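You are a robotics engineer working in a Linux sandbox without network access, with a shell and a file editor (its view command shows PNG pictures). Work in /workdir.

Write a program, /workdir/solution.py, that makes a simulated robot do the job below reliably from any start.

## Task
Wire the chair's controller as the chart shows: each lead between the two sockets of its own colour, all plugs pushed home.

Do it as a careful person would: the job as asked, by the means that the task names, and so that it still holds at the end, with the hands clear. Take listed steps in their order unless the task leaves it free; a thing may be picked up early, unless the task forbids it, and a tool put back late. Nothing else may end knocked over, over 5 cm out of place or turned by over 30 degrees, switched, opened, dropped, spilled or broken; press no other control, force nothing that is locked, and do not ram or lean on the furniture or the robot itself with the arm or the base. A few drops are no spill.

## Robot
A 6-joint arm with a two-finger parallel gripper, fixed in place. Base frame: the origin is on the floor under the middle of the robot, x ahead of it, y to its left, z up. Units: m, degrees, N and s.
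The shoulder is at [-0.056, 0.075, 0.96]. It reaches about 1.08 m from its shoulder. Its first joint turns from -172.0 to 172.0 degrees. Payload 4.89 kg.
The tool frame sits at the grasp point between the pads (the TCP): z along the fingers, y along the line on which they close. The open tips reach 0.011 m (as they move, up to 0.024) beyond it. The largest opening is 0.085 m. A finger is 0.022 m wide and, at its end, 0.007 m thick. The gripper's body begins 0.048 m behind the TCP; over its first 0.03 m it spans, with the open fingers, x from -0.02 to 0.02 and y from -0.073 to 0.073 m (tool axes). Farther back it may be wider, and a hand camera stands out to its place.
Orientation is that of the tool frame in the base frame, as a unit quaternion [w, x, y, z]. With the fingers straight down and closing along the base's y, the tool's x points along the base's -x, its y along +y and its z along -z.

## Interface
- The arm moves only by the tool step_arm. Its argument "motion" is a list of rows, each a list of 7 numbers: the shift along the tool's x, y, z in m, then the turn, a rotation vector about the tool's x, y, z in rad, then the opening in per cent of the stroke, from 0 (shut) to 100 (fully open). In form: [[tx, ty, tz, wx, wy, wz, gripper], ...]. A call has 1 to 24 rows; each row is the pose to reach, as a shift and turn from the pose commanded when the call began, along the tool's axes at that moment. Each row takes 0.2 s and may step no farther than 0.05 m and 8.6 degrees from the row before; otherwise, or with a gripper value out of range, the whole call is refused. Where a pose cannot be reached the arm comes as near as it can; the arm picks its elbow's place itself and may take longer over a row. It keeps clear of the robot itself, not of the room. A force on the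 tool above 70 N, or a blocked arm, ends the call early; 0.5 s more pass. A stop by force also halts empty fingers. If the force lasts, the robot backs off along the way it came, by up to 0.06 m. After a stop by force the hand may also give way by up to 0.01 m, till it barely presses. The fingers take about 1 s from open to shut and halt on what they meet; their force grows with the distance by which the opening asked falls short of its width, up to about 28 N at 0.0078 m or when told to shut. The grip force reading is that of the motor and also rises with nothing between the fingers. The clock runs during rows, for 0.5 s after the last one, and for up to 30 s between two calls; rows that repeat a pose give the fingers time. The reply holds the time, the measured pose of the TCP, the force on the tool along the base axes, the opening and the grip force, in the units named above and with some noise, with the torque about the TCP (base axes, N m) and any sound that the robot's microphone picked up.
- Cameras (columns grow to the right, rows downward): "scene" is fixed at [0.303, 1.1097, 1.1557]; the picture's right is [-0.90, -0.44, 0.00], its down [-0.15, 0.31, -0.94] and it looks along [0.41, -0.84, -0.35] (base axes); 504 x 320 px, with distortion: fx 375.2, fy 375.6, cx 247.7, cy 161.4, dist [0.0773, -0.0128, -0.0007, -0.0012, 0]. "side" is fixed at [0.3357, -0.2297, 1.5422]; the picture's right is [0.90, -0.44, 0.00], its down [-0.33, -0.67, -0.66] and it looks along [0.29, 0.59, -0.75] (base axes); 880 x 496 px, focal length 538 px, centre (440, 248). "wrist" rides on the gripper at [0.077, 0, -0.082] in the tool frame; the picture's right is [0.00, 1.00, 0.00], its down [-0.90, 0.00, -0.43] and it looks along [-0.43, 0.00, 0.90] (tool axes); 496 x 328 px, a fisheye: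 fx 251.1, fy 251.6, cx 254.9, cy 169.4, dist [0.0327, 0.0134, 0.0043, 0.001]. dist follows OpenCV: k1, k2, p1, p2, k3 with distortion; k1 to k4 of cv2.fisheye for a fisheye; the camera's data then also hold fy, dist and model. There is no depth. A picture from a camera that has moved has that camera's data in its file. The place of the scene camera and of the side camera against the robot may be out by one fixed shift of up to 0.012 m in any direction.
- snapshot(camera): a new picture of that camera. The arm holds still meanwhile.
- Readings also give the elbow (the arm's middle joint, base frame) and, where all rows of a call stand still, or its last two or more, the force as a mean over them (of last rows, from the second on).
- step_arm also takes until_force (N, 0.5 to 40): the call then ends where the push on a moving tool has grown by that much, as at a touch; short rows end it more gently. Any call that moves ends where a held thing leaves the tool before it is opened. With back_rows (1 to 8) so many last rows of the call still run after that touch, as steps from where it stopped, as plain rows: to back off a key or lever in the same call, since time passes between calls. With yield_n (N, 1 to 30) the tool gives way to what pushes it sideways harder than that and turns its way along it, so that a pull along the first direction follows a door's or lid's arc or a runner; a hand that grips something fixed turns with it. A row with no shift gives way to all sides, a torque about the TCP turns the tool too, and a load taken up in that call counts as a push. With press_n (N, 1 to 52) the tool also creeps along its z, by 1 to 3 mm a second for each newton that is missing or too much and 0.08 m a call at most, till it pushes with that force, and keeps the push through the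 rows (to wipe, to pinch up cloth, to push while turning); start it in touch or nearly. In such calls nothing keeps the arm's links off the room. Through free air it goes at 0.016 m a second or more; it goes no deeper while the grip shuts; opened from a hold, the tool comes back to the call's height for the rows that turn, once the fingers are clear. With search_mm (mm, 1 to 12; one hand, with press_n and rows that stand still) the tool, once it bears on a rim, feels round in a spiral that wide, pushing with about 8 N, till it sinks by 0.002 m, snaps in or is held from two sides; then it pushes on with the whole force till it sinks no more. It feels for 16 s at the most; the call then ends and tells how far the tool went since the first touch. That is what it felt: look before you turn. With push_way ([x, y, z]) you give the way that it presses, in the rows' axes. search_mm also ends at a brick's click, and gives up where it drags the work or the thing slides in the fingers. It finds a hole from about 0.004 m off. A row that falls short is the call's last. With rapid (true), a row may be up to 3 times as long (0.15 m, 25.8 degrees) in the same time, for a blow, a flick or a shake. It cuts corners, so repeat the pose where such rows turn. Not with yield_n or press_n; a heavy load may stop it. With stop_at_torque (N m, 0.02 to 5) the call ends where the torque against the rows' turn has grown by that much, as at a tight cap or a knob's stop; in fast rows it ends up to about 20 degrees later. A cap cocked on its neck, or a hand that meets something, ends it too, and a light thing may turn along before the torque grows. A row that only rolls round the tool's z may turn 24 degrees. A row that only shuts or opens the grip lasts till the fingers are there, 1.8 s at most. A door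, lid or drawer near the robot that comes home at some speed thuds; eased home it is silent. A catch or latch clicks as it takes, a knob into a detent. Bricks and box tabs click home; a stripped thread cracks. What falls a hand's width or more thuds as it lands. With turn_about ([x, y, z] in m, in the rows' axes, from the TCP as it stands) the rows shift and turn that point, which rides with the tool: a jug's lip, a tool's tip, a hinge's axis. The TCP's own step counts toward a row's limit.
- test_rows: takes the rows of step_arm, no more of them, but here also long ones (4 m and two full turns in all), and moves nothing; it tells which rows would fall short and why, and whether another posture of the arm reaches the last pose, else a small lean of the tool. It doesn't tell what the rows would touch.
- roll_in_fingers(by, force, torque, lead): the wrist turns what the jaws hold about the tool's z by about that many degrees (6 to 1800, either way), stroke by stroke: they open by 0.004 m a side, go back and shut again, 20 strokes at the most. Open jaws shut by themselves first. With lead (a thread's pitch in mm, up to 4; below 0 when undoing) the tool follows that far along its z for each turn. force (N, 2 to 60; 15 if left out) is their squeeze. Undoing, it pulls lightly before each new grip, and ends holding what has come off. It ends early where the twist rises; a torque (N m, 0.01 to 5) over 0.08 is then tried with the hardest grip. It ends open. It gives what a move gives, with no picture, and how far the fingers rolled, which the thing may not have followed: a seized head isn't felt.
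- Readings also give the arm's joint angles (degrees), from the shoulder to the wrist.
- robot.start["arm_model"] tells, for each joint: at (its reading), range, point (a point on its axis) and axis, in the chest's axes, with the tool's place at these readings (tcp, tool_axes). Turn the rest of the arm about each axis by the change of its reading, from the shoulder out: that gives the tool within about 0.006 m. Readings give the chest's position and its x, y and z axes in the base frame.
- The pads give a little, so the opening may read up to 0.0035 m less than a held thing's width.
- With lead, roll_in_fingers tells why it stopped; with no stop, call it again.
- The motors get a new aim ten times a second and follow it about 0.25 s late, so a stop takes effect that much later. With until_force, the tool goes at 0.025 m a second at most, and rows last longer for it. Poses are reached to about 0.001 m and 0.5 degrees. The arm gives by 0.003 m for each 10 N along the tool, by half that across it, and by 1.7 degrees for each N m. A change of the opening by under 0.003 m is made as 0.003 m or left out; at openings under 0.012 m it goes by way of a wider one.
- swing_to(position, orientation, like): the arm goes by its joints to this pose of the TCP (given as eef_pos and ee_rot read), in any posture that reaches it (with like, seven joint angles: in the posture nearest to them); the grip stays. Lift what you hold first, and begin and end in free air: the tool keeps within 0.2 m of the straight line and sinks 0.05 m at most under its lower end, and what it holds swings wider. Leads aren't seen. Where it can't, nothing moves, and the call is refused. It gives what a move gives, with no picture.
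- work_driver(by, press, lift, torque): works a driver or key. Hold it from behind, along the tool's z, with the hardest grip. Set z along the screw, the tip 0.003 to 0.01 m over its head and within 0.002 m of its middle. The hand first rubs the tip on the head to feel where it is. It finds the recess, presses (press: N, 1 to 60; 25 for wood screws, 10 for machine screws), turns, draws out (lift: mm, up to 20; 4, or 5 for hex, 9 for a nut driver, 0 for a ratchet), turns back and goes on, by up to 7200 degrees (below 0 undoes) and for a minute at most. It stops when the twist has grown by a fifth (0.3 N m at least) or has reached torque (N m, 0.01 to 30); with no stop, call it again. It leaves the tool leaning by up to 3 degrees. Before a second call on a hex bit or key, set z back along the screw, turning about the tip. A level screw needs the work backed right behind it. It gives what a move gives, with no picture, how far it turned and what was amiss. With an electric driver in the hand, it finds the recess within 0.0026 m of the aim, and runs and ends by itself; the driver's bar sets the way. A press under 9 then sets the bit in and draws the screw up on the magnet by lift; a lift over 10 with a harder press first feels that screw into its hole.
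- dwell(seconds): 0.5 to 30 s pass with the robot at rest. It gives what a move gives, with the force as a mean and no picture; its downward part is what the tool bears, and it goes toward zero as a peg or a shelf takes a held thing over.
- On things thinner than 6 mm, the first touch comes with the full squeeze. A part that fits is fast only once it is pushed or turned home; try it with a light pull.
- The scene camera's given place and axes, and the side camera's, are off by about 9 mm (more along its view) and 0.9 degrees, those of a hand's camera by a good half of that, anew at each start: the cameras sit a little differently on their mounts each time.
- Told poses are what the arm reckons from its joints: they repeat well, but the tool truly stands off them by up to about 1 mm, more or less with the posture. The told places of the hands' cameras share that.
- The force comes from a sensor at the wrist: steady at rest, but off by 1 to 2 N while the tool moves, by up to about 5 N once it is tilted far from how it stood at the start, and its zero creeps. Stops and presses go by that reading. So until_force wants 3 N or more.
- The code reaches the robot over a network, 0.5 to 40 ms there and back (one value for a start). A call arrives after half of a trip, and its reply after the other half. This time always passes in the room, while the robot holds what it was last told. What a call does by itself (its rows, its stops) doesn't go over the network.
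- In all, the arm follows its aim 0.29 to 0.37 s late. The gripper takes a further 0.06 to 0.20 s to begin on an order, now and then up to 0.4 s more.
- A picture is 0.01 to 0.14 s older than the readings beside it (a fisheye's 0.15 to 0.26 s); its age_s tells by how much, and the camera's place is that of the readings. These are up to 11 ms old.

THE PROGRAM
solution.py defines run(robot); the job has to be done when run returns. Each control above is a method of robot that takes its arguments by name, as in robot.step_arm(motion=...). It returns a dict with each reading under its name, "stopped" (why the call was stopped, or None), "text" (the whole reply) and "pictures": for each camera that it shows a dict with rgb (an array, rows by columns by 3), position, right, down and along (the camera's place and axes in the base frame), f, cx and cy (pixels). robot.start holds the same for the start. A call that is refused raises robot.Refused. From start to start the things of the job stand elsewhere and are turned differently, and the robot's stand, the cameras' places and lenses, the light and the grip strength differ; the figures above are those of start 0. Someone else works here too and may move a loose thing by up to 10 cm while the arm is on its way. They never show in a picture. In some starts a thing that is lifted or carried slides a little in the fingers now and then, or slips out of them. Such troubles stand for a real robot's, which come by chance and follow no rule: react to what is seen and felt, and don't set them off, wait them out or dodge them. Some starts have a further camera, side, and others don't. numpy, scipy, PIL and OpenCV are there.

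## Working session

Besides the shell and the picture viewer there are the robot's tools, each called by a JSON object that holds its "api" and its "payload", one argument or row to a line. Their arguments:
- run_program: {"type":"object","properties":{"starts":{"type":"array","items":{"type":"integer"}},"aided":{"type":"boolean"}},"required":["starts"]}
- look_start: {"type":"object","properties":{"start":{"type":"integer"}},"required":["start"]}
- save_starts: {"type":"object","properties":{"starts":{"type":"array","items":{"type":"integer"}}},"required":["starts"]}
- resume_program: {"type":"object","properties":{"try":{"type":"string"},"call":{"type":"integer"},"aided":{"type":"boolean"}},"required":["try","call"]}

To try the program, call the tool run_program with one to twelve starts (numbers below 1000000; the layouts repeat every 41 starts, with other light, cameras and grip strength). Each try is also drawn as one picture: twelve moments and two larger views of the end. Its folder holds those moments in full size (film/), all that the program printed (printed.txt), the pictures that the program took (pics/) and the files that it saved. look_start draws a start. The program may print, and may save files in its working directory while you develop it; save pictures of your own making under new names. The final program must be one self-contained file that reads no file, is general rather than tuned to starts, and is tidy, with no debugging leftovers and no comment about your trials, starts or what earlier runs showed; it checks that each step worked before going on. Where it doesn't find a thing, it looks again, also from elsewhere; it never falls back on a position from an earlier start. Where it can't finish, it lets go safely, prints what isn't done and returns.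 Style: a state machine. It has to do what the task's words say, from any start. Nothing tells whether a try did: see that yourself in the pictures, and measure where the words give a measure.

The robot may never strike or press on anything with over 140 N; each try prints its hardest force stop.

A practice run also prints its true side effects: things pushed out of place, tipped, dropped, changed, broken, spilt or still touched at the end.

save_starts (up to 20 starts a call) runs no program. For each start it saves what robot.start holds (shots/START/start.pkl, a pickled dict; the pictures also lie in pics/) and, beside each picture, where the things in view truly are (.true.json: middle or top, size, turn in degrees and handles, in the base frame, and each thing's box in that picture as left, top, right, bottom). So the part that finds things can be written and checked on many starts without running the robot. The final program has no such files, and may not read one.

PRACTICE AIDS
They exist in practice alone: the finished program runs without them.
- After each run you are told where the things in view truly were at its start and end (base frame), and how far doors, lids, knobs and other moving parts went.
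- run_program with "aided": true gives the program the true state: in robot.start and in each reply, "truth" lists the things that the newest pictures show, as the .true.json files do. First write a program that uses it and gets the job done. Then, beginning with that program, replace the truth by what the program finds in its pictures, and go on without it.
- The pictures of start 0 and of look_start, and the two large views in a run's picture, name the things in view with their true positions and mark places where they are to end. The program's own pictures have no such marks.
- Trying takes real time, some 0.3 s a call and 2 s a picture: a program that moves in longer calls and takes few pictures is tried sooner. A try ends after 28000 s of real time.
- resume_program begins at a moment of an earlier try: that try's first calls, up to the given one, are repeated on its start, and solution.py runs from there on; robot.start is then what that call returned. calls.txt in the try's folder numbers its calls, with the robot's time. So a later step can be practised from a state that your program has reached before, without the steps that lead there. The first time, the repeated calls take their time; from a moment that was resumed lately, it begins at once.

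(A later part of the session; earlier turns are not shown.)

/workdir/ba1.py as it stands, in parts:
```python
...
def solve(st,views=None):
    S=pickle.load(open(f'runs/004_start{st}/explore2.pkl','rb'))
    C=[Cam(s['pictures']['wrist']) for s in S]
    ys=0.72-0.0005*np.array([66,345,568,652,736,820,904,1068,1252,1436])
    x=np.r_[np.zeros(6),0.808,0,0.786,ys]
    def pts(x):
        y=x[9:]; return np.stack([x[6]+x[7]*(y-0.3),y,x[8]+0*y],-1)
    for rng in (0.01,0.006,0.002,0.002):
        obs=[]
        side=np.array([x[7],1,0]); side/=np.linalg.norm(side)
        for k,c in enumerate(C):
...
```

```bash
cd /workdir; sed -e "s/; the commanded pose now lies on the row's line, as far along as the tool got//" -e "s/the force on the tool changed by as much as was asked/UF/" runs/005_start0/printed.txt | grep -v "^ t \|^up\|^open\|^lift\|^carry" | cut -c1-330
```

```text
touch t 7.2 err [ 0.2  0.2 11.8] [ 0.  -0.2  0. ] F [0.0, 0.2, -1.0] M [-0.05, -0.12, 0.0] w 0.02 0.1 ["stopped in row 10: UF"]
[0.6502, 0.4202, 0.7668]
   TRUE [([0.73, 0.45, 0.747], -97.0, 90), ([0.743, 0.553, 0.747], -97.0, 90)]
red t 10.0 err [0.1 0.2 0. ] [-0.  -0.1 -0.1] F [-0.3, 0.0, -1.9] M [-0.05, -0.17, -0.01] w 0.034 0.1 []
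down t 12.9 err [-0.2  0.  -0.2] [ 0.1 -0.1 -0.1] F [0.1, 0.0, -0.8] M [-0.03, -0.07, 0.01] w 0.034 0.1 []
shut t 14.8 err [-0.3  0.   0.2] [ 0.1 -0.2 -0.1] F [0.1, -0.2, 0.2] M [-0.03, -0.1, 0.0] w 0.02 27.6 ['mean force: [-0.1, -0.23, 0.02]']
front t 19.4 err [ 0.3  0.1 -0.5] [ 0.1 -0.  -0.1] F [-0.5, 0.9, -1.2] M [-0.15, -0.15, -0.04] w 0.02 27.9 []
   TRUE [([0.784, 0.434, 0.782], -90.0, 90), ([0.743, 0.553, 0.747], -97.0, 90)]
touch t 22.5 err [-7.6  0.2 -0.4] [ 0.1 -0.1 -0.1] F [2.2, 1.0, -2.7] M [-0.08, -0.17, -0.01] w 0.02 27.2 ["stopped in row 13: UF"]
press t 39.8 err [ 2.9 -0.6  0.4] [1.  1.  0.5] F [-5.9, 3.1, -9.2] M [-0.1, 0.2, 0.04] w 0.02 28.2 ['mean force: [-7.99, 0.01, -1.34]', 'the tool went since the first touch: [0.0017, -0.001, 0.0001]']
   depth [-3.7 -0.4  0. ]
   TRUE [([0.796, 0.434, 0.782], -90.0, 89), ([0.743, 0.553, 0.747], -96.0, 90)]
relax t 40.9 err [2. 0. 0.] [-0.1  0.  -0.1] F [-2.4, 2.9, -9.6] M [-0.07, 0.16, 0.06] w 0.02 28.0 []
   TRUE [([0.796, 0.434, 0.782], -90.0, 91), ([0.743, 0.553, 0.747], -96.0, 90)]
red t 46.1 err [ 2.9 -0.6  4.6] [-0.1 -0.7 -0.2] F [0.1, 0.4, -1.6] M [-0.08, -0.11, -0.02] w 0.034 0.1 []
down t 49.1 err [ 4.1 -0.7  4.6] [-0.1 -0.7 -0.2] F [0.1, 0.4, -1.5] M [-0.09, -0.1, -0.01] w 0.034 0.1 []
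shut t 51.2 err [ 4.1 -0.7  4.8] [-0.1 -0.7 -0.2] F [0.0, 1.0, -1.1] M [-0.15, -0.13, -0.04] w 0.02 27.4 ['mean force: [-0.05, 0.89, -1.09]']
front t 55.8 err [ 3.5 -1.2  4.5] [-0.1 -0.7 -0.4] F [-0.8, 0.4, -1.6] M [-0.08, -0.23, -0.01] w 0.02 28.0 []
   TRUE [([0.796, 0.434, 0.782], -90.0, 91), ([0.783, 0.545, 0.782], -90.0, 90)]
touch t 59.1 err [-4.5 -0.7  4.7] [-0.1 -0.7 -0.4] F [-0.7, 1.1, -2.9] M [-0.12, -0.1, -0.04] w 0.02 27.7 ["stopped in row 14: UF"]
press t 74.5 err [ 8.2 -0.1  2.6] [-0.3  8.8  0.4] F [-5.0, -0.7, -0.6] M [0.02, -0.21, -0.06] w 0.02 28.1 ['mean force: [-10.43, 1.42, -1.37]', 'the tool went since the first touch: [0.0074, 0.0001, 0.0027]', 'stopped in row 7: it sank and bears again, or is held from two sides; the commanded pose is now the measured one']
   depth [ 4.7 -0.8  7.3]
   TRUE [([0.796, 0.434, 0.782], -90.0, 91), ([0.796, 0.545, 0.784], -90.0, 83)]
relax t 75.7 err [ 1.7  0.  -0.2] [ 0.1 -0.2  0. ] F [2.6, 1.3, -2.2] M [-0.34, -0.37, -0.04] w 0.02 27.7 []
   TRUE [([0.768, 0.273, 0.747], -92.0, 90), ([0.771, 0.377, 0.747], -92.0, 90)]
yellow t 80.9 err [ 0.4 -0.2 -0.6] [ 0.1 -0.2 -0.1] F [-0.3, -0.2, -1.3] M [0.02, -0.17, 0.01] w 0.034 0.0 []
down t 83.9 err [ 0.7  0.3 -0.8] [ 0.  -0.2 -0.1] F [-0.3, 0.7, -1.3] M [-0.1, -0.16, -0.03] w 0.034 0.1 []
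shut t 85.7 err [0.7 0.2 0.2] [ 0.  -0.2 -0.1] F [-0.3, 0.2, 1.0] M [-0.1, -0.24, -0.02] w 0.02 27.8 ['mean force: [-0.45, 0.26, 0.21]']
front t 90.9 err [ 1.1  0.  -0.9] [-0.1 -0.  -0.1] F [-0.8, 0.3, -1.2] M [-0.06, -0.19, 0.0] w 0.02 27.7 []
   TRUE [([0.784, 0.185, 0.783], -90.0, 90), ([0.772, 0.377, 0.747], -78.0, 90)]
touch t 94.2 err [-6.2  0.  -1.6] [-0.1 -0.  -0.1] F [0.9, 0.9, -3.2] M [-0.07, -0.26, -0.01] w 0.02 27.6 ["stopped in row 13: UF"]
press t 111.7 err [ 2.7  0.5 -0.2] [ 0.   0.7 -0.1] F [-7.8, -5.0, -2.0] M [-0.14, -0.04, -0.19] w 0.02 27.9 ['mean force: [-8.47, 0.12, -0.91]', 'the tool went since the first touch: [0.0021, 0.0002, -0.0006]']
   depth [-2.5  0.5 -1.8]
   TRUE [([0.796, 0.185, 0.782], -90.0, 91), ([0.773, 0.377, 0.747], -76.0, 90)]
relax t 112.8 err [ 2.   0.  -0.1] [-0.1  0.  -0.1] F [-3.6, -5.7, -2.8] M [-0.16, -0.1, -0.21] w 0.02 27.9 []
   TRUE [([0.796, 0.185, 0.781], -91.0, 92), ([0.773, 0.377, 0.747], -76.0, 90)]
yellow t 118.1 err [0.3 1.9 1. ] [ 0.3 -0.8  0.2] F [0.2, 0.0, -1.3] M [0.01, -0.09, -0.01] w 0.034 0.1 []
down t 121.0 err [1.  2.7 1.8] [ 0.3 -0.8  0.2] F [-0.5, -0.2, -0.6] M [0.02, -0.13, 0.01] w 0.034 0.1 []
shut t 122.9 err [0.9 2.7 2.1] [ 0.3 -0.8  0.2] F [-0.4, 0.2, 0.1] M [-0.03, -0.16, 0.0] w 0.02 27.7 ['mean force: [-0.51, -0.01, -0.27]']
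front t 127.9 err [1.4 1.8 1. ] [ 0.3 -0.6  0.3] F [-0.9, 0.3, -1.2] M [-0.06, -0.21, -0.01] w 0.02 27.7 []
   TRUE [([0.796, 0.185, 0.781], -91.0, 92), ([0.783, 0.312, 0.782], -89.0, 89)]
touch t 130.8 err [-8.5  2.1  1.3] [ 0.2 -0.5  0.3] F [-1.7, 0.5, -1.7] M [-0.11, -0.24, -0.03] w 0.02 27.6 ["stopped in row 11: UF"]
press t 138.7 err [11.8 -4.   1.7] [-0.7  4.5 -0.5] F [-3.4, 0.1, -1.1] M [-0.03, -0.22, 0.0] w 0.02 28.0 ['mean force: [-10.43, -0.27, -0.74]', 'the tool went since the first touch: [0.0115, -0.004, 0.0015]', 'heard: snap', 'stopped in row 7: it sank and bears again, or is held from two sides; the commanded pose is now the meas
   depth [ 4.3 -1.9  3. ]
   TRUE [([0.796, 0.185, 0.781], -91.0, 92), ([0.8, 0.308, 0.783], -90.0, 86)]
relax t 139.9 err [ 1.9  0.1 -0.1] [ 0.1 -0.2 -0.1] F [2.4, -0.2, -2.2] M [-0.04, -0.3, -0.02] w 0.02 27.3 []
   TRUE [([0.646, 0.595, 0.747], -83.0, 90), ([0.633, 0.698, 0.747], -83.0, 90)]
blue t 145.5 err [ 0.7  0.6 -0.3] [-0.1  0.1 -0.1] F [-0.4, -0.3, -1.2] M [0.04, -0.16, 0.01] w 0.034 0.0 []
down t 148.4 err [0.7 0.4 0.1] [-0.1  0.1 -0.1] F [-0.4, -0.1, -0.8] M [0.01, -0.13, 0.01] w 0.034 0.1 []
shut t 150.3 err [0.7 0.4 0.5] [-0.1  0.1 -0.1] F [-0.1, 0.0, 0.2] M [-0.02, -0.12, 0.0] w 0.02 28.1 ['mean force: [-0.28, -0.3, -0.09]']
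front t 156.9 err [ 0.3  0.3 -0.5] [ 0.  -0.  -0.1] F [-0.7, 0.6, -1.7] M [-0.1, -0.2, -0.04] w 0.02 27.7 []
   TRUE [([0.784, 0.392, 0.78], -90.0, 90), ([0.638, 0.695, 0.747], -17.0, 90)]
touch t 159.6 err [-10.7  -0.1  -1. ] [-0.1  0.1 -0.1] F [-1.0, 0.3, -1.9] M [-0.05, -0.2, -0.02] w 0.02 28.2 ["stopped in row 10: UF"]
press t 164.7 err [11.9  0.5  3.2] [ 0.5  3.5 -0.1] F [-3.1, 0.3, -1.4] M [-0.1, -0.16, 0.0] w 0.02 28.0 ['mean force: [-10.74, -0.22, -0.93]', 'the tool went since the first touch: [0.0114, 0.0002, 0.0027]', 'heard: snap', 'stopped in row 7: it sank and bears again, or is held from two sides; the commanded pose is now the measu
   depth [2.2 0.4 2.2]
   TRUE [([0.8, 0.392, 0.782], -90.0, 89), ([0.638, 0.693, 0.747], -13.0, 90)]
relax t 165.8 err [ 2.   0.  -0.1] [ 0.  -0.1 -0.1] F [1.9, -0.3, -1.9] M [-0.06, -0.2, -0.01] w 0.02 27.2 []
   TRUE [([0.8, 0.392, 0.782], -90.0, 90), ([0.638, 0.693, 0.747], -13.0, 90)]
blue t 172.2 err [ 0.3  0.7 -0.7] [0.  0.3 0.1] F [0.0, -0.8, -1.3] M [0.19, -0.03, 0.01] w 0.034 0.2 []
down t 175.2 err [ 0.7  0.  -0.6] [ 0.1  0.1 -0. ] F [-0.2, -0.6, -0.4] M [0.13, -0.04, 0.02] w 0.034 0.0 []
shut t 177.0 err [0.8 0.1 0.3] [0.1 0.  0.1] F [0.2, 0.1, 2.4] M [0.08, -0.09, -0.01] w 0.02 28.4 ['mean force: [-0.13, -0.43, 1.46]']
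front t 183.0 err [-10.   -1.2   7.1] [0.1 0.1 0.2] F [-0.9, -0.2, -1.6] M [-0.02, -0.23, 0.02] w 0.02 26.8 ['out of reach, approached as far as the arm can: row 3 (row 3: joint 3 at its end (1 is at the shoulder); short by 0.006 m and 0.0 degrees)']
   TRUE [([0.8, 0.392, 0.782], -90.0, 90), ([0.774, 0.684, 0.789], -89.0, 90)]
touch t 185.2 err [-23.8  -2.7   7.4] [ 0.3 -0.4  0.3] F [-1.3, 0.2, -2.3] M [-0.07, -0.32, -0.01] w 0.02 27.9 ['out of reach, approached as far as the arm can: row 7 (row 7: joint 3 at its end (1 is at the shoulder); short by 0.003 m and 0.0 degrees)']
press t 197.8 err [-20.8  -3.8   7.3] [ 0.3 -0.4  0.3] F [-1.1, 0.0, -1.3] M [-0.06, -0.23, 0.0] w 0.02 27.4 ['mean force: [-0.91, 0.19, -1.26]', 'out of reach, approached as far as the arm can: row 2, 3, 4, 5, 6, 7 (row 2: joint 3 at its end (1 is at the shoulder); short by 0.0 m and 0.0 degrees)']
   depth [-19.8  -3.8   7.3]
   TRUE [([0.8, 0.392, 0.782], -90.0, 90), ([0.78, 0.681, 0.79], -89.0, 90)]
relax t 199.0 err [0.6 0.7 0.2] [-0.   0.1  0. ] F [-0.2, -0.3, -1.6] M [0.0, -0.13, 0.03] w 0.02 27.8 []
   TRUE [([0.645, -0.039, 0.747], -110.0, 90), ([0.681, 0.059, 0.747], -110.0, 90)]
white t 207.0 err [-1.1  1.6 -0.8] [ 0.2  0.2 -0.1] F [-0.8, 0.3, -1.7] M [-0.08, -0.18, 0.0] w 0.034 0.0 []
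down t 209.9 err [-1.6  1.6 -0.9] [ 0.2  0.2 -0.1] F [-1.9, 0.7, -0.2] M [-0.08, -0.22, 0.0] w 0.034 0.0 []
shut t 211.8 err [-1.6  1.3  0. ] [ 0.1  0.2 -0.1] F [-1.0, -0.9, 0.8] M [-0.14, -0.2, -0.01] w 0.02 27.9 ['mean force: [-1.36, -0.64, 0.44]']
front t 217.4 err [-1.3  1.3 -0.6] [ 0.1 -0.1 -0.3] F [-1.2, 0.1, -1.2] M [-0.03, -0.23, 0.0] w 0.02 27.7 []
   TRUE [([0.785, 0.004, 0.782], -90.0, 90), ([0.681, 0.059, 0.747], -111.0, 90)]
touch t 219.9 err [-13.    1.1  -1.3] [ 0.1 -0.  -0.3] F [-1.3, 0.2, -1.7] M [-0.05, -0.25, -0.02] w 0.02 28.0 ["stopped in row 9: UF"]
press t 226.8 err [11.6 -3.9  1.8] [0.1 4.2 0.2] F [-2.7, 0.2, -1.0] M [0.04, -0.2, 0.04] w 0.02 27.8 ['mean force: [-10.25, -0.04, -0.53]', 'the tool went since the first touch: [0.0116, -0.004, 0.0017]', 'heard: snap', 'stopped in row 7: it sank and bears again, or is held from two sides; the commanded pose is now the measured
   depth [-0.4 -2.8  0.5]
   TRUE [([0.8, 0.0, 0.783], -90.0, 88), ([0.681, 0.059, 0.747], -110.0, 90)]
relax t 228.0 err [1.9 0.  0. ] [-0.1 -0.2 -0.1] F [2.8, -1.0, -2.0] M [0.05, -0.26, 0.03] w 0.02 28.0 []
   TRUE [([0.8, 0.0, 0.783], -90.0, 88), ([0.681, 0.059, 0.747], -110.0, 90)]
white t 232.8 err [ 0.4  0.3 -0.5] [ 0.  -0.  -0.1] F [-0.1, -0.1, -1.1] M [-0.01, -0.09, 0.0] w 0.034 0.0 []
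down t 235.8 err [ 0.8  0.3 -0.1] [ 0.  -0.  -0.1] F [-1.1, 0.0, -1.4] M [-0.04, -0.24, 0.04] w 0.034 0.0 []
shut t 237.6 err [0.8 0.3 0.2] [ 0.  -0.  -0.1] F [-0.7, 0.1, -0.5] M [-0.04, -0.22, 0.02] w 0.02 28.2 ['mean force: [-0.95, 0.19, -0.75]']
front t 244.0 err [ 1.1  0.  -0.5] [-0.3 -0.  -0.4] F [-0.9, 0.1, -1.2] M [-0.05, -0.21, 0.0] w 0.02 27.6 []
   TRUE [([0.8, 0.0, 0.782], -91.0, 88), ([0.785, 0.266, 0.785], -90.0, 90)]
touch t 246.3 err [-10.7  -0.1  -0.5] [-0.3 -0.  -0.4] F [-2.0, 0.7, -1.8] M [-0.12, -0.29, -0.02] w 0.02 27.6 ["stopped in row 9: UF"]
press t 251.9 err [11.3  0.5 -1.2] [-0.   3.5  0.2] F [-2.2, -0.7, -2.6] M [-0.1, -0.22, -0.01] w 0.02 27.6 ['mean force: [-10.39, -0.35, -0.8]', 'the tool went since the first touch: [0.0111, 0.0006, -0.0014]', 'heard: snap', 'stopped in row 7: it sank and bears again, or is held from two sides; the commanded pose is now the me
   depth [ 1.6  0.4 -1.7]
   TRUE [([0.8, 0.0, 0.782], -91.0, 89), ([0.8, 0.266, 0.783], -90.0, 86)]
relax t 253.0 err [ 2.   0.  -0.1] [-0.1 -0.2 -0. ] F [2.0, -0.6, -2.8] M [-0.1, -0.29, -0.02] w 0.02 28.1 []
   TRUE [([0.711, 0.154, 0.747], -88.0, 90), ([0.706, 0.258, 0.747], -88.0, 90)]
green t 257.9 err [ 0.   0.3 -0.1] [-0.   0.1  0.2] F [-0.7, 0.4, -1.4] M [-0.06, -0.17, -0.01] w 0.034 0.0 []
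down t 260.8 err [ 0.5 -0.2 -0.3] [-0.   0.1  0.1] F [-0.5, 0.1, -0.6] M [-0.02, -0.13, 0.0] w 0.034 0.1 []
shut t 262.7 err [ 0.4 -0.1  0.2] [-0.  -0.   0.2] F [0.0, 0.3, 0.7] M [0.01, -0.14, 0.02] w 0.02 27.7 ['mean force: [-0.39, 0.31, 0.22]']
front t 267.7 err [ 0.1  0.1 -0.2] [-0.   0.3  0.1] F [-1.4, -0.2, -1.1] M [0.01, -0.25, 0.01] w 0.02 28.3 []
   TRUE [([0.783, 0.092, 0.782], -90.0, 90), ([0.707, 0.259, 0.747], -87.0, 90)]
touch t 270.9 err [-7.5 -0.1 -0.3] [-0.   0.3  0.1] F [-1.7, 0.1, -2.1] M [-0.03, -0.23, -0.01] w 0.02 27.7 ["stopped in row 13: UF"]
press t 275.1 err [9.  0.3 1. ] [-0.   3.5 -0. ] F [-2.5, -0.2, -2.4] M [-0.02, -0.21, -0.02] w 0.02 27.8 ['mean force: [-11.97, 0.14, 0.1]', 'the tool went since the first touch: [0.0082, 0.0, 0.0008]', 'heard: snap', 'stopped in row 7: it sank and bears again, or is held from two sides; the commanded pose is now the measured o
   depth [2.5 0.2 0.7]
   TRUE [([0.8, 0.092, 0.783], -90.0, 88), ([0.707, 0.259, 0.747], -83.0, 90)]
relax t 276.3 err [ 1.9  0.  -0.1] [ 0.  -0.1 -0. ] F [2.7, -0.6, -3.1] M [0.02, -0.27, -0.01] w 0.02 28.2 []
   TRUE [([0.8, 0.092, 0.783], -90.0, 88), ([0.707, 0.259, 0.747], -83.0, 90)]
green t 281.3 err [0.3 0.4 0.2] [-0.   0.  -0.1] F [-0.8, -0.4, -1.7] M [0.06, -0.23, 0.02] w 0.034 0.1 []
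down t 284.3 err [ 0.  -0.2  0.1] [-0.   0.  -0.1] F [0.1, 0.8, 0.2] M [-0.06, -0.28, 0.01] w 0.034 0.1 []
shut t 286.3 err [-0.1 -0.2  0.3] [-0.   0.  -0.1] F [-1.4, 0.1, -0.7] M [-0.04, -0.24, -0.02] w 0.02 28.2 ['mean force: [-0.95, 0.27, -0.41]']
front t 291.8 err [ 0.   0.3 -0.7] [-0.   0.1  0.1] F [-0.5, -0.3, -1.6] M [-0.02, -0.16, 0.03] w 0.02 27.8 []
   TRUE [([0.8, 0.092, 0.783], -90.0, 88), ([0.784, 0.35, 0.782], -90.0, 90)]
touch t 294.7 err [-8.9  0.3 -0.2] [-0.   0.2  0.1] F [-1.8, -0.3, -1.3] M [0.0, -0.22, 0.01] w 0.02 28.3 ["stopped in row 12: UF"]
press t 312.0 err [ 4.2 -0.3 -1. ] [ 1.4  0.4 -0.7] F [-6.8, -6.6, -1.2] M [-0.22, 0.02, -0.23] w 0.02 27.7 ['mean force: [-8.4, -0.41, -0.22]', 'the tool went since the first touch: [0.0031, -0.0002, -0.0008]']
   depth [-3.7  0.  -1.2]
   TRUE [([0.8, 0.092, 0.782], -91.0, 89), ([0.796, 0.35, 0.782], -91.0, 91)]
relax t 313.2 err [ 1.9  0.1 -0.1] [-0.  -0.2 -0. ] F [-0.9, -6.6, -2.6] M [-0.18, -0.1, -0.21] w 0.02 27.5 []
```

View /workdir/runs/005_start0/film.png

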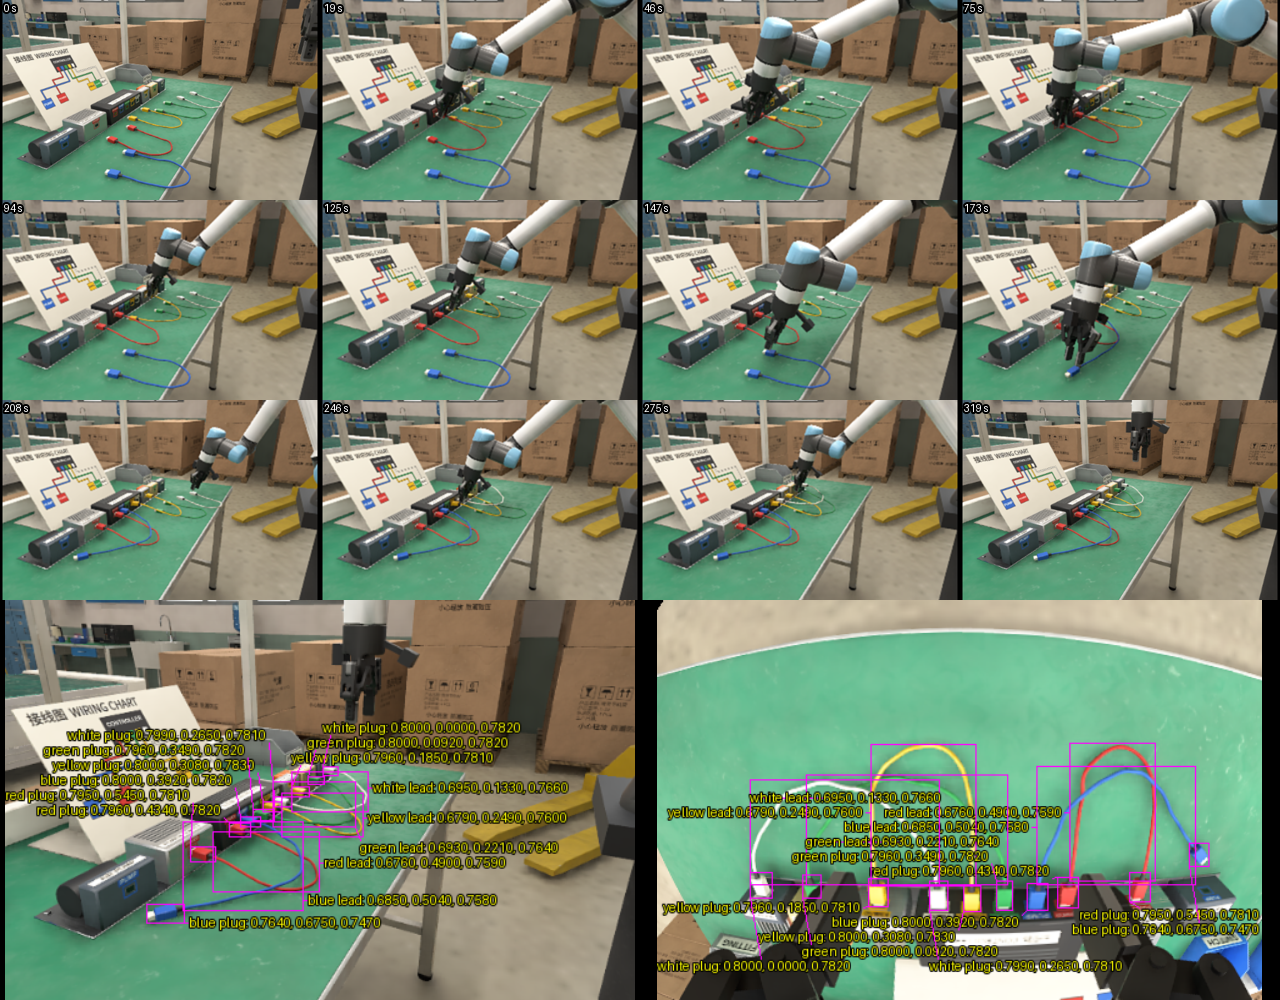

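```bash
cd /workdir; python3 - <<'E'
from devlib import *
S=pickle.load(open('runs/005_start0/shots.pkl','rb'))
W=[s for s in S if 'wrist' in s['pictures']]
def crop(s): 
    im=cv2.resize(s['pictures']['wrist']['rgb'][::-1,::-1,::-1][0:230,150:330],None,fx=1.65,fy=1.65,interpolation=cv2.INTER_CUBIC); cv2.putText(im,s['tag'],(5,370),0,0.6,(255,0,255),2); return im
rows=[np.hstack([crop(s) for s in W[6*k:6*k+6]]) for k in (0,3,7,9)]
cv2.imwrite('tmp/a.png',np.vstack(rows))
cv2.imwrite('tmp/b.png',cv2.resize(S[-1]['pictures']['side']['rgb'][100:480,330:760,::-1],None,fx=3,fy=3,interpolation=cv2.INTER_CUBIC))
E
```

```text
(no output)
```

View /workdir/tmp/a.png

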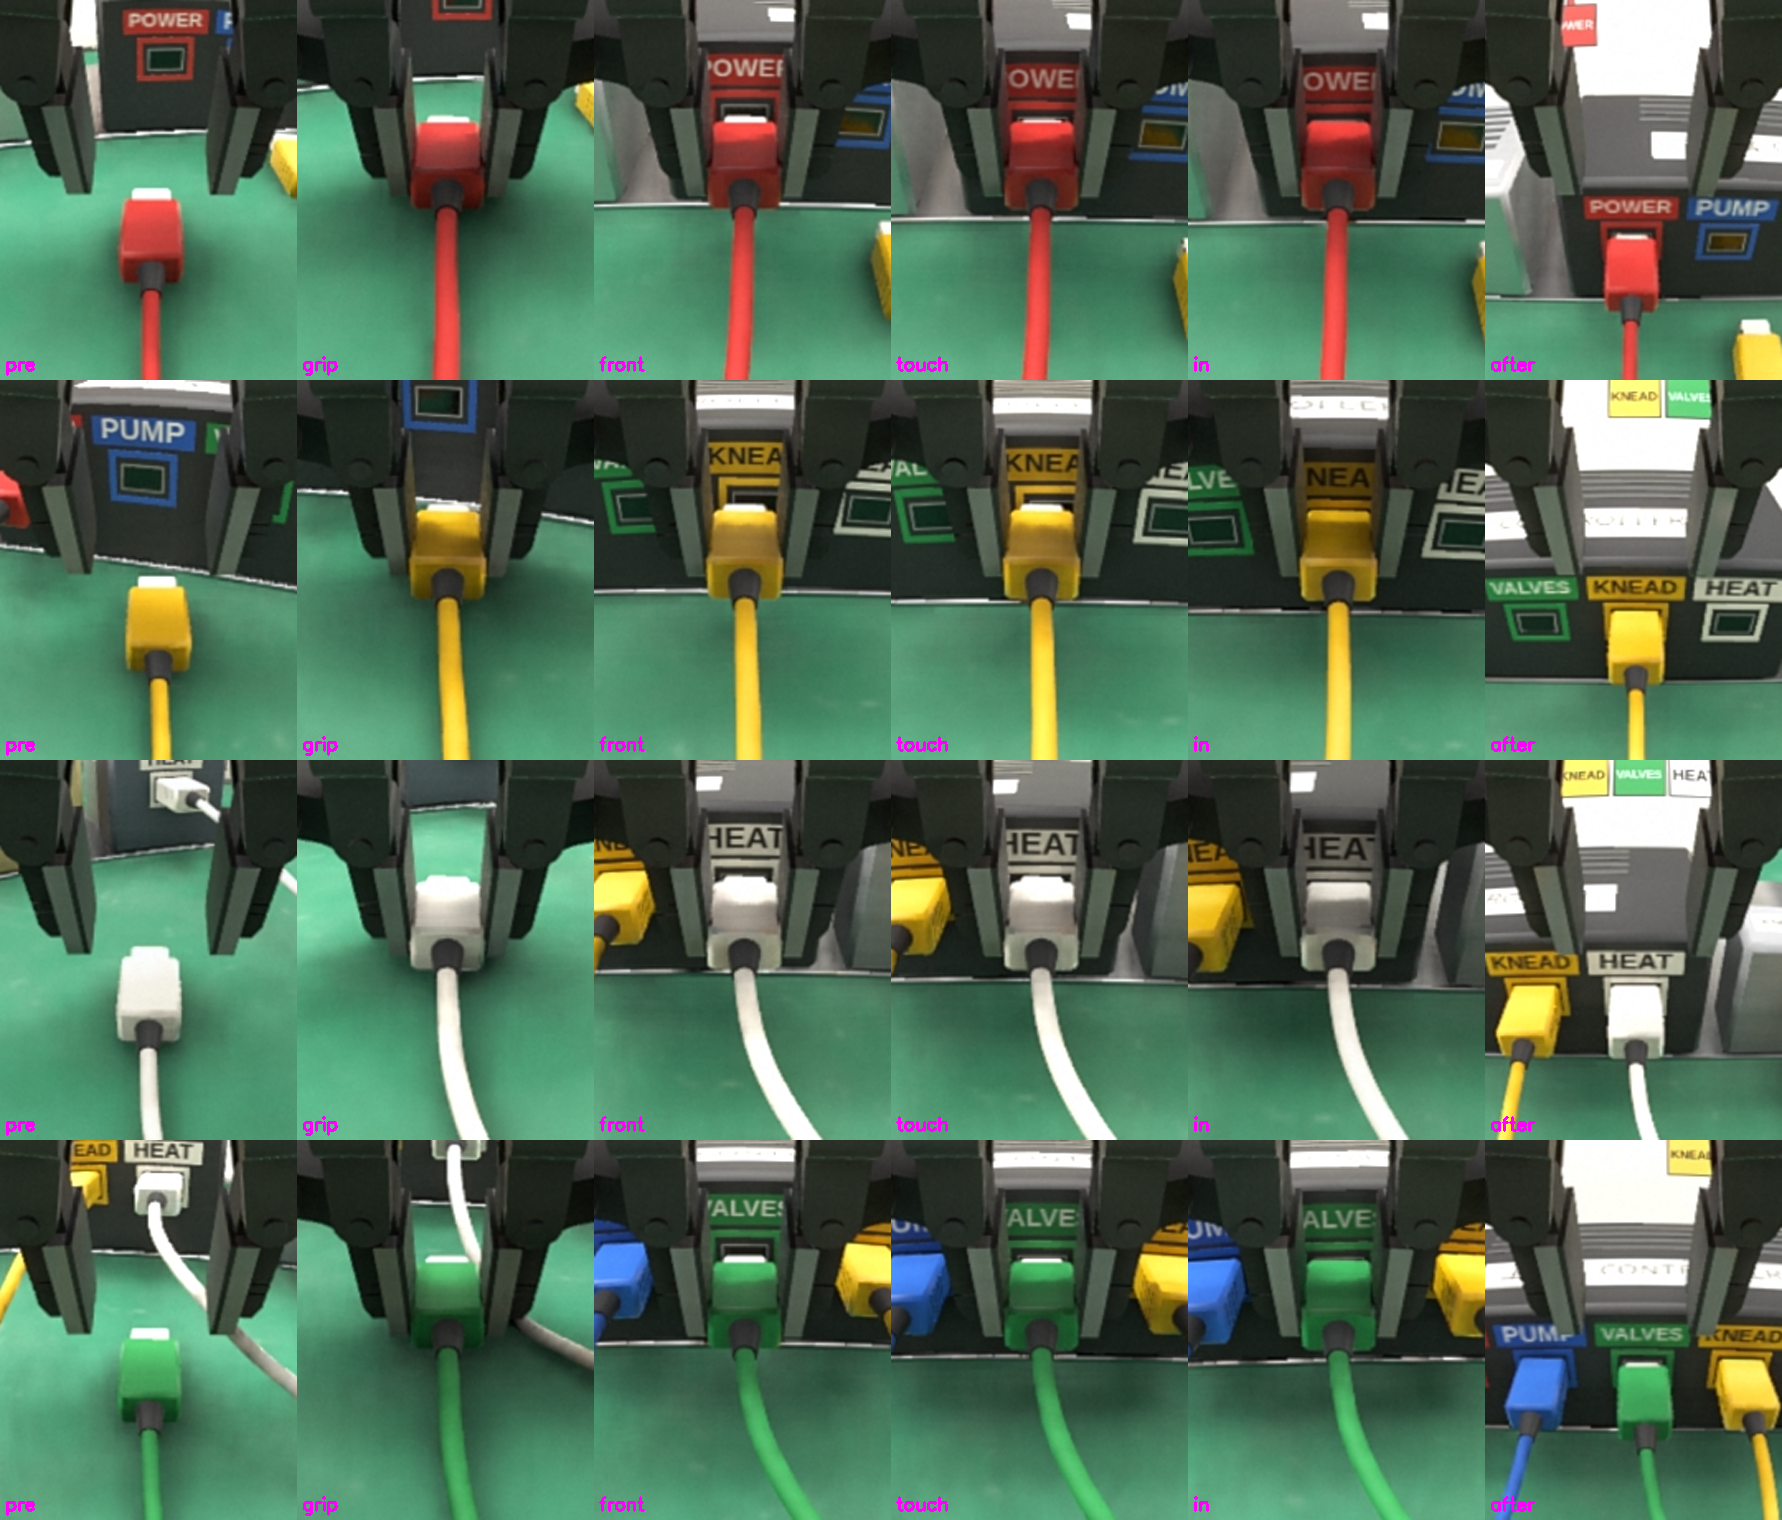

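View /workdir/tmp/b.png

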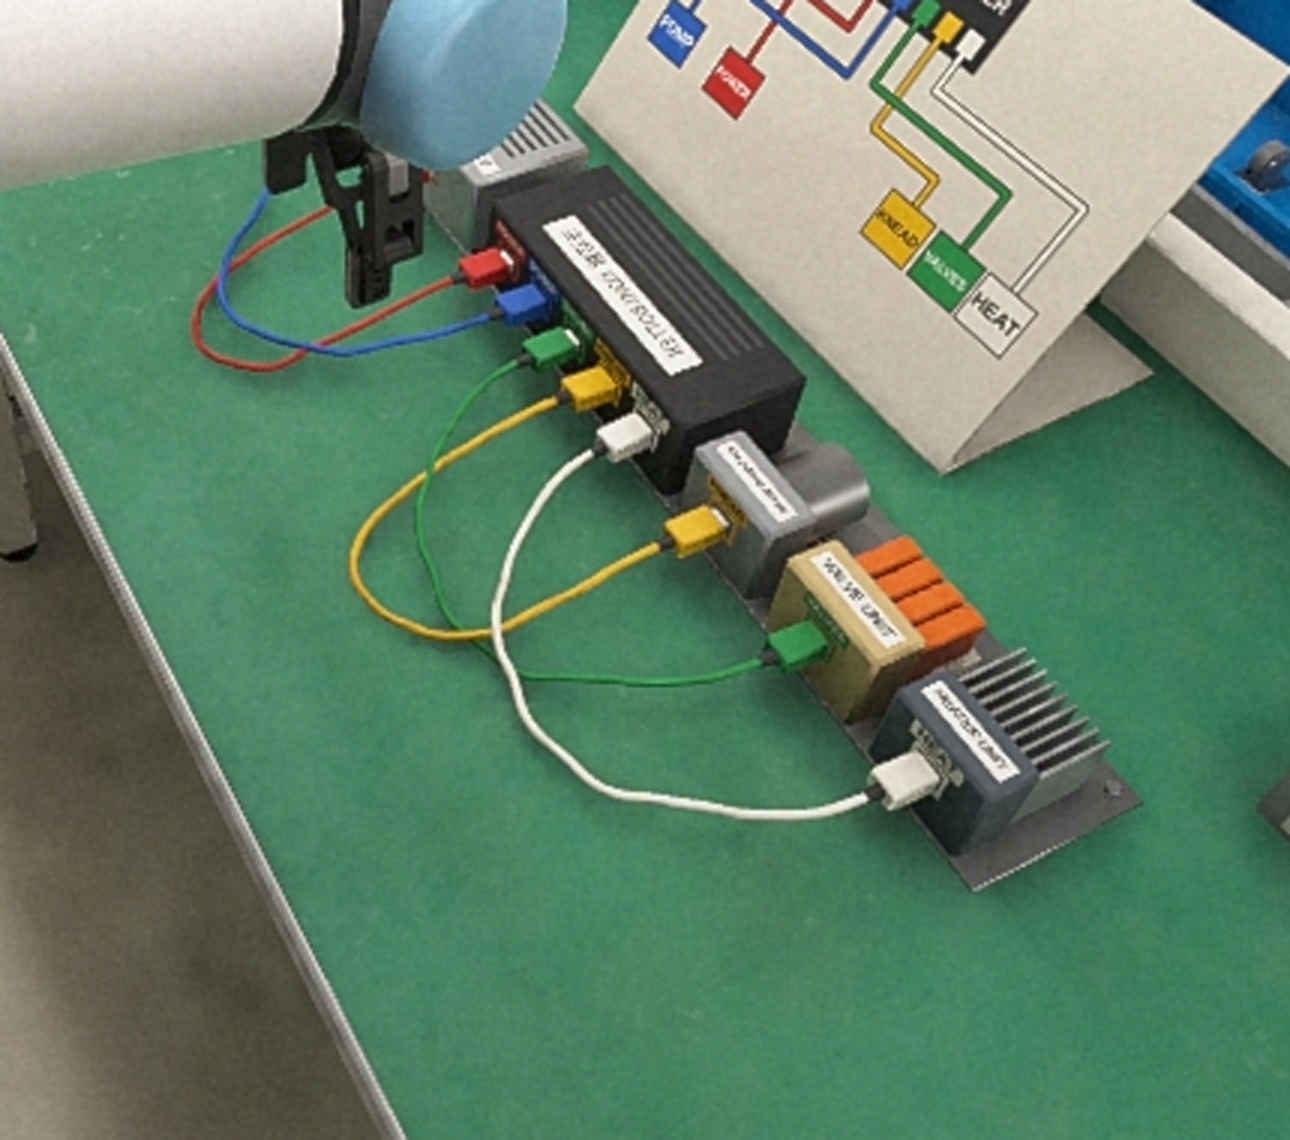

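```bash
cd /workdir; cat > solution.py <<'E'
import numpy as np, pickle, time
from scipy.spatial.transform import Rotation as Rot

def quat_R(q):
    return Rot.from_quat([q[1], q[2], q[3], q[0]]).as_matrix()
def tool_R(yaw, tilt):
    R0 = np.diag([-1., 1., -1.])
    return Rot.from_euler('z', yaw, degrees=True).as_matrix() @ Rot.from_euler('y', -tilt, degrees=True).as_matrix() @ R0
class Arm:
    def __init__(s, robot):
        s.r = robot; s.last = robot.start; s.g = 100
    def pose(s):
        return np.array(s.last['eef_pos']), quat_R(s.last['ee_rot'])
    def go(s, p, R, g=None, **kw):
        if g is not None: s.g = g
        p0, R0 = s.pose()
        d = R0.T @ (np.array(p) - p0); w = Rot.from_matrix(R0.T @ R).as_rotvec()
        n = int(max(np.linalg.norm(d) / 0.04, np.linalg.norm(w) / 0.13)) + 1
        rows = [list(d * k / n) + list(w * k / n) + [s.g] for k in range(1, n + 1)]
        rows += [rows[-1]] * 2
        s.last = s.r.step_arm(motion=[[float(v) for v in r] for r in rows], **kw)

def run(robot):
    a = Arm(robot); shots = []
    def snap():
        r = dict(robot.snapshot(camera='wrist')); r['last'] = dict(a.last); shots.append(r)
    a.go([0.6, 0.28, 1.02], tool_R(0, 0)); snap()
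    a.go([0.6, 0.28, 0.95], tool_R(0, 35)); snap()
    for y in (0.0, 0.18, 0.36, 0.54):
        a.go([0.66, y, 0.88], tool_R(0, 40)); snap()
    for y in (0.54, 0.36, 0.18, 0.0):
        a.go([0.68, y, 0.93], tool_R(0, 0)); snap()
    pickle.dump(shots, open('explore3.pkl', 'wb'))
E
```

```text
(no output)
```

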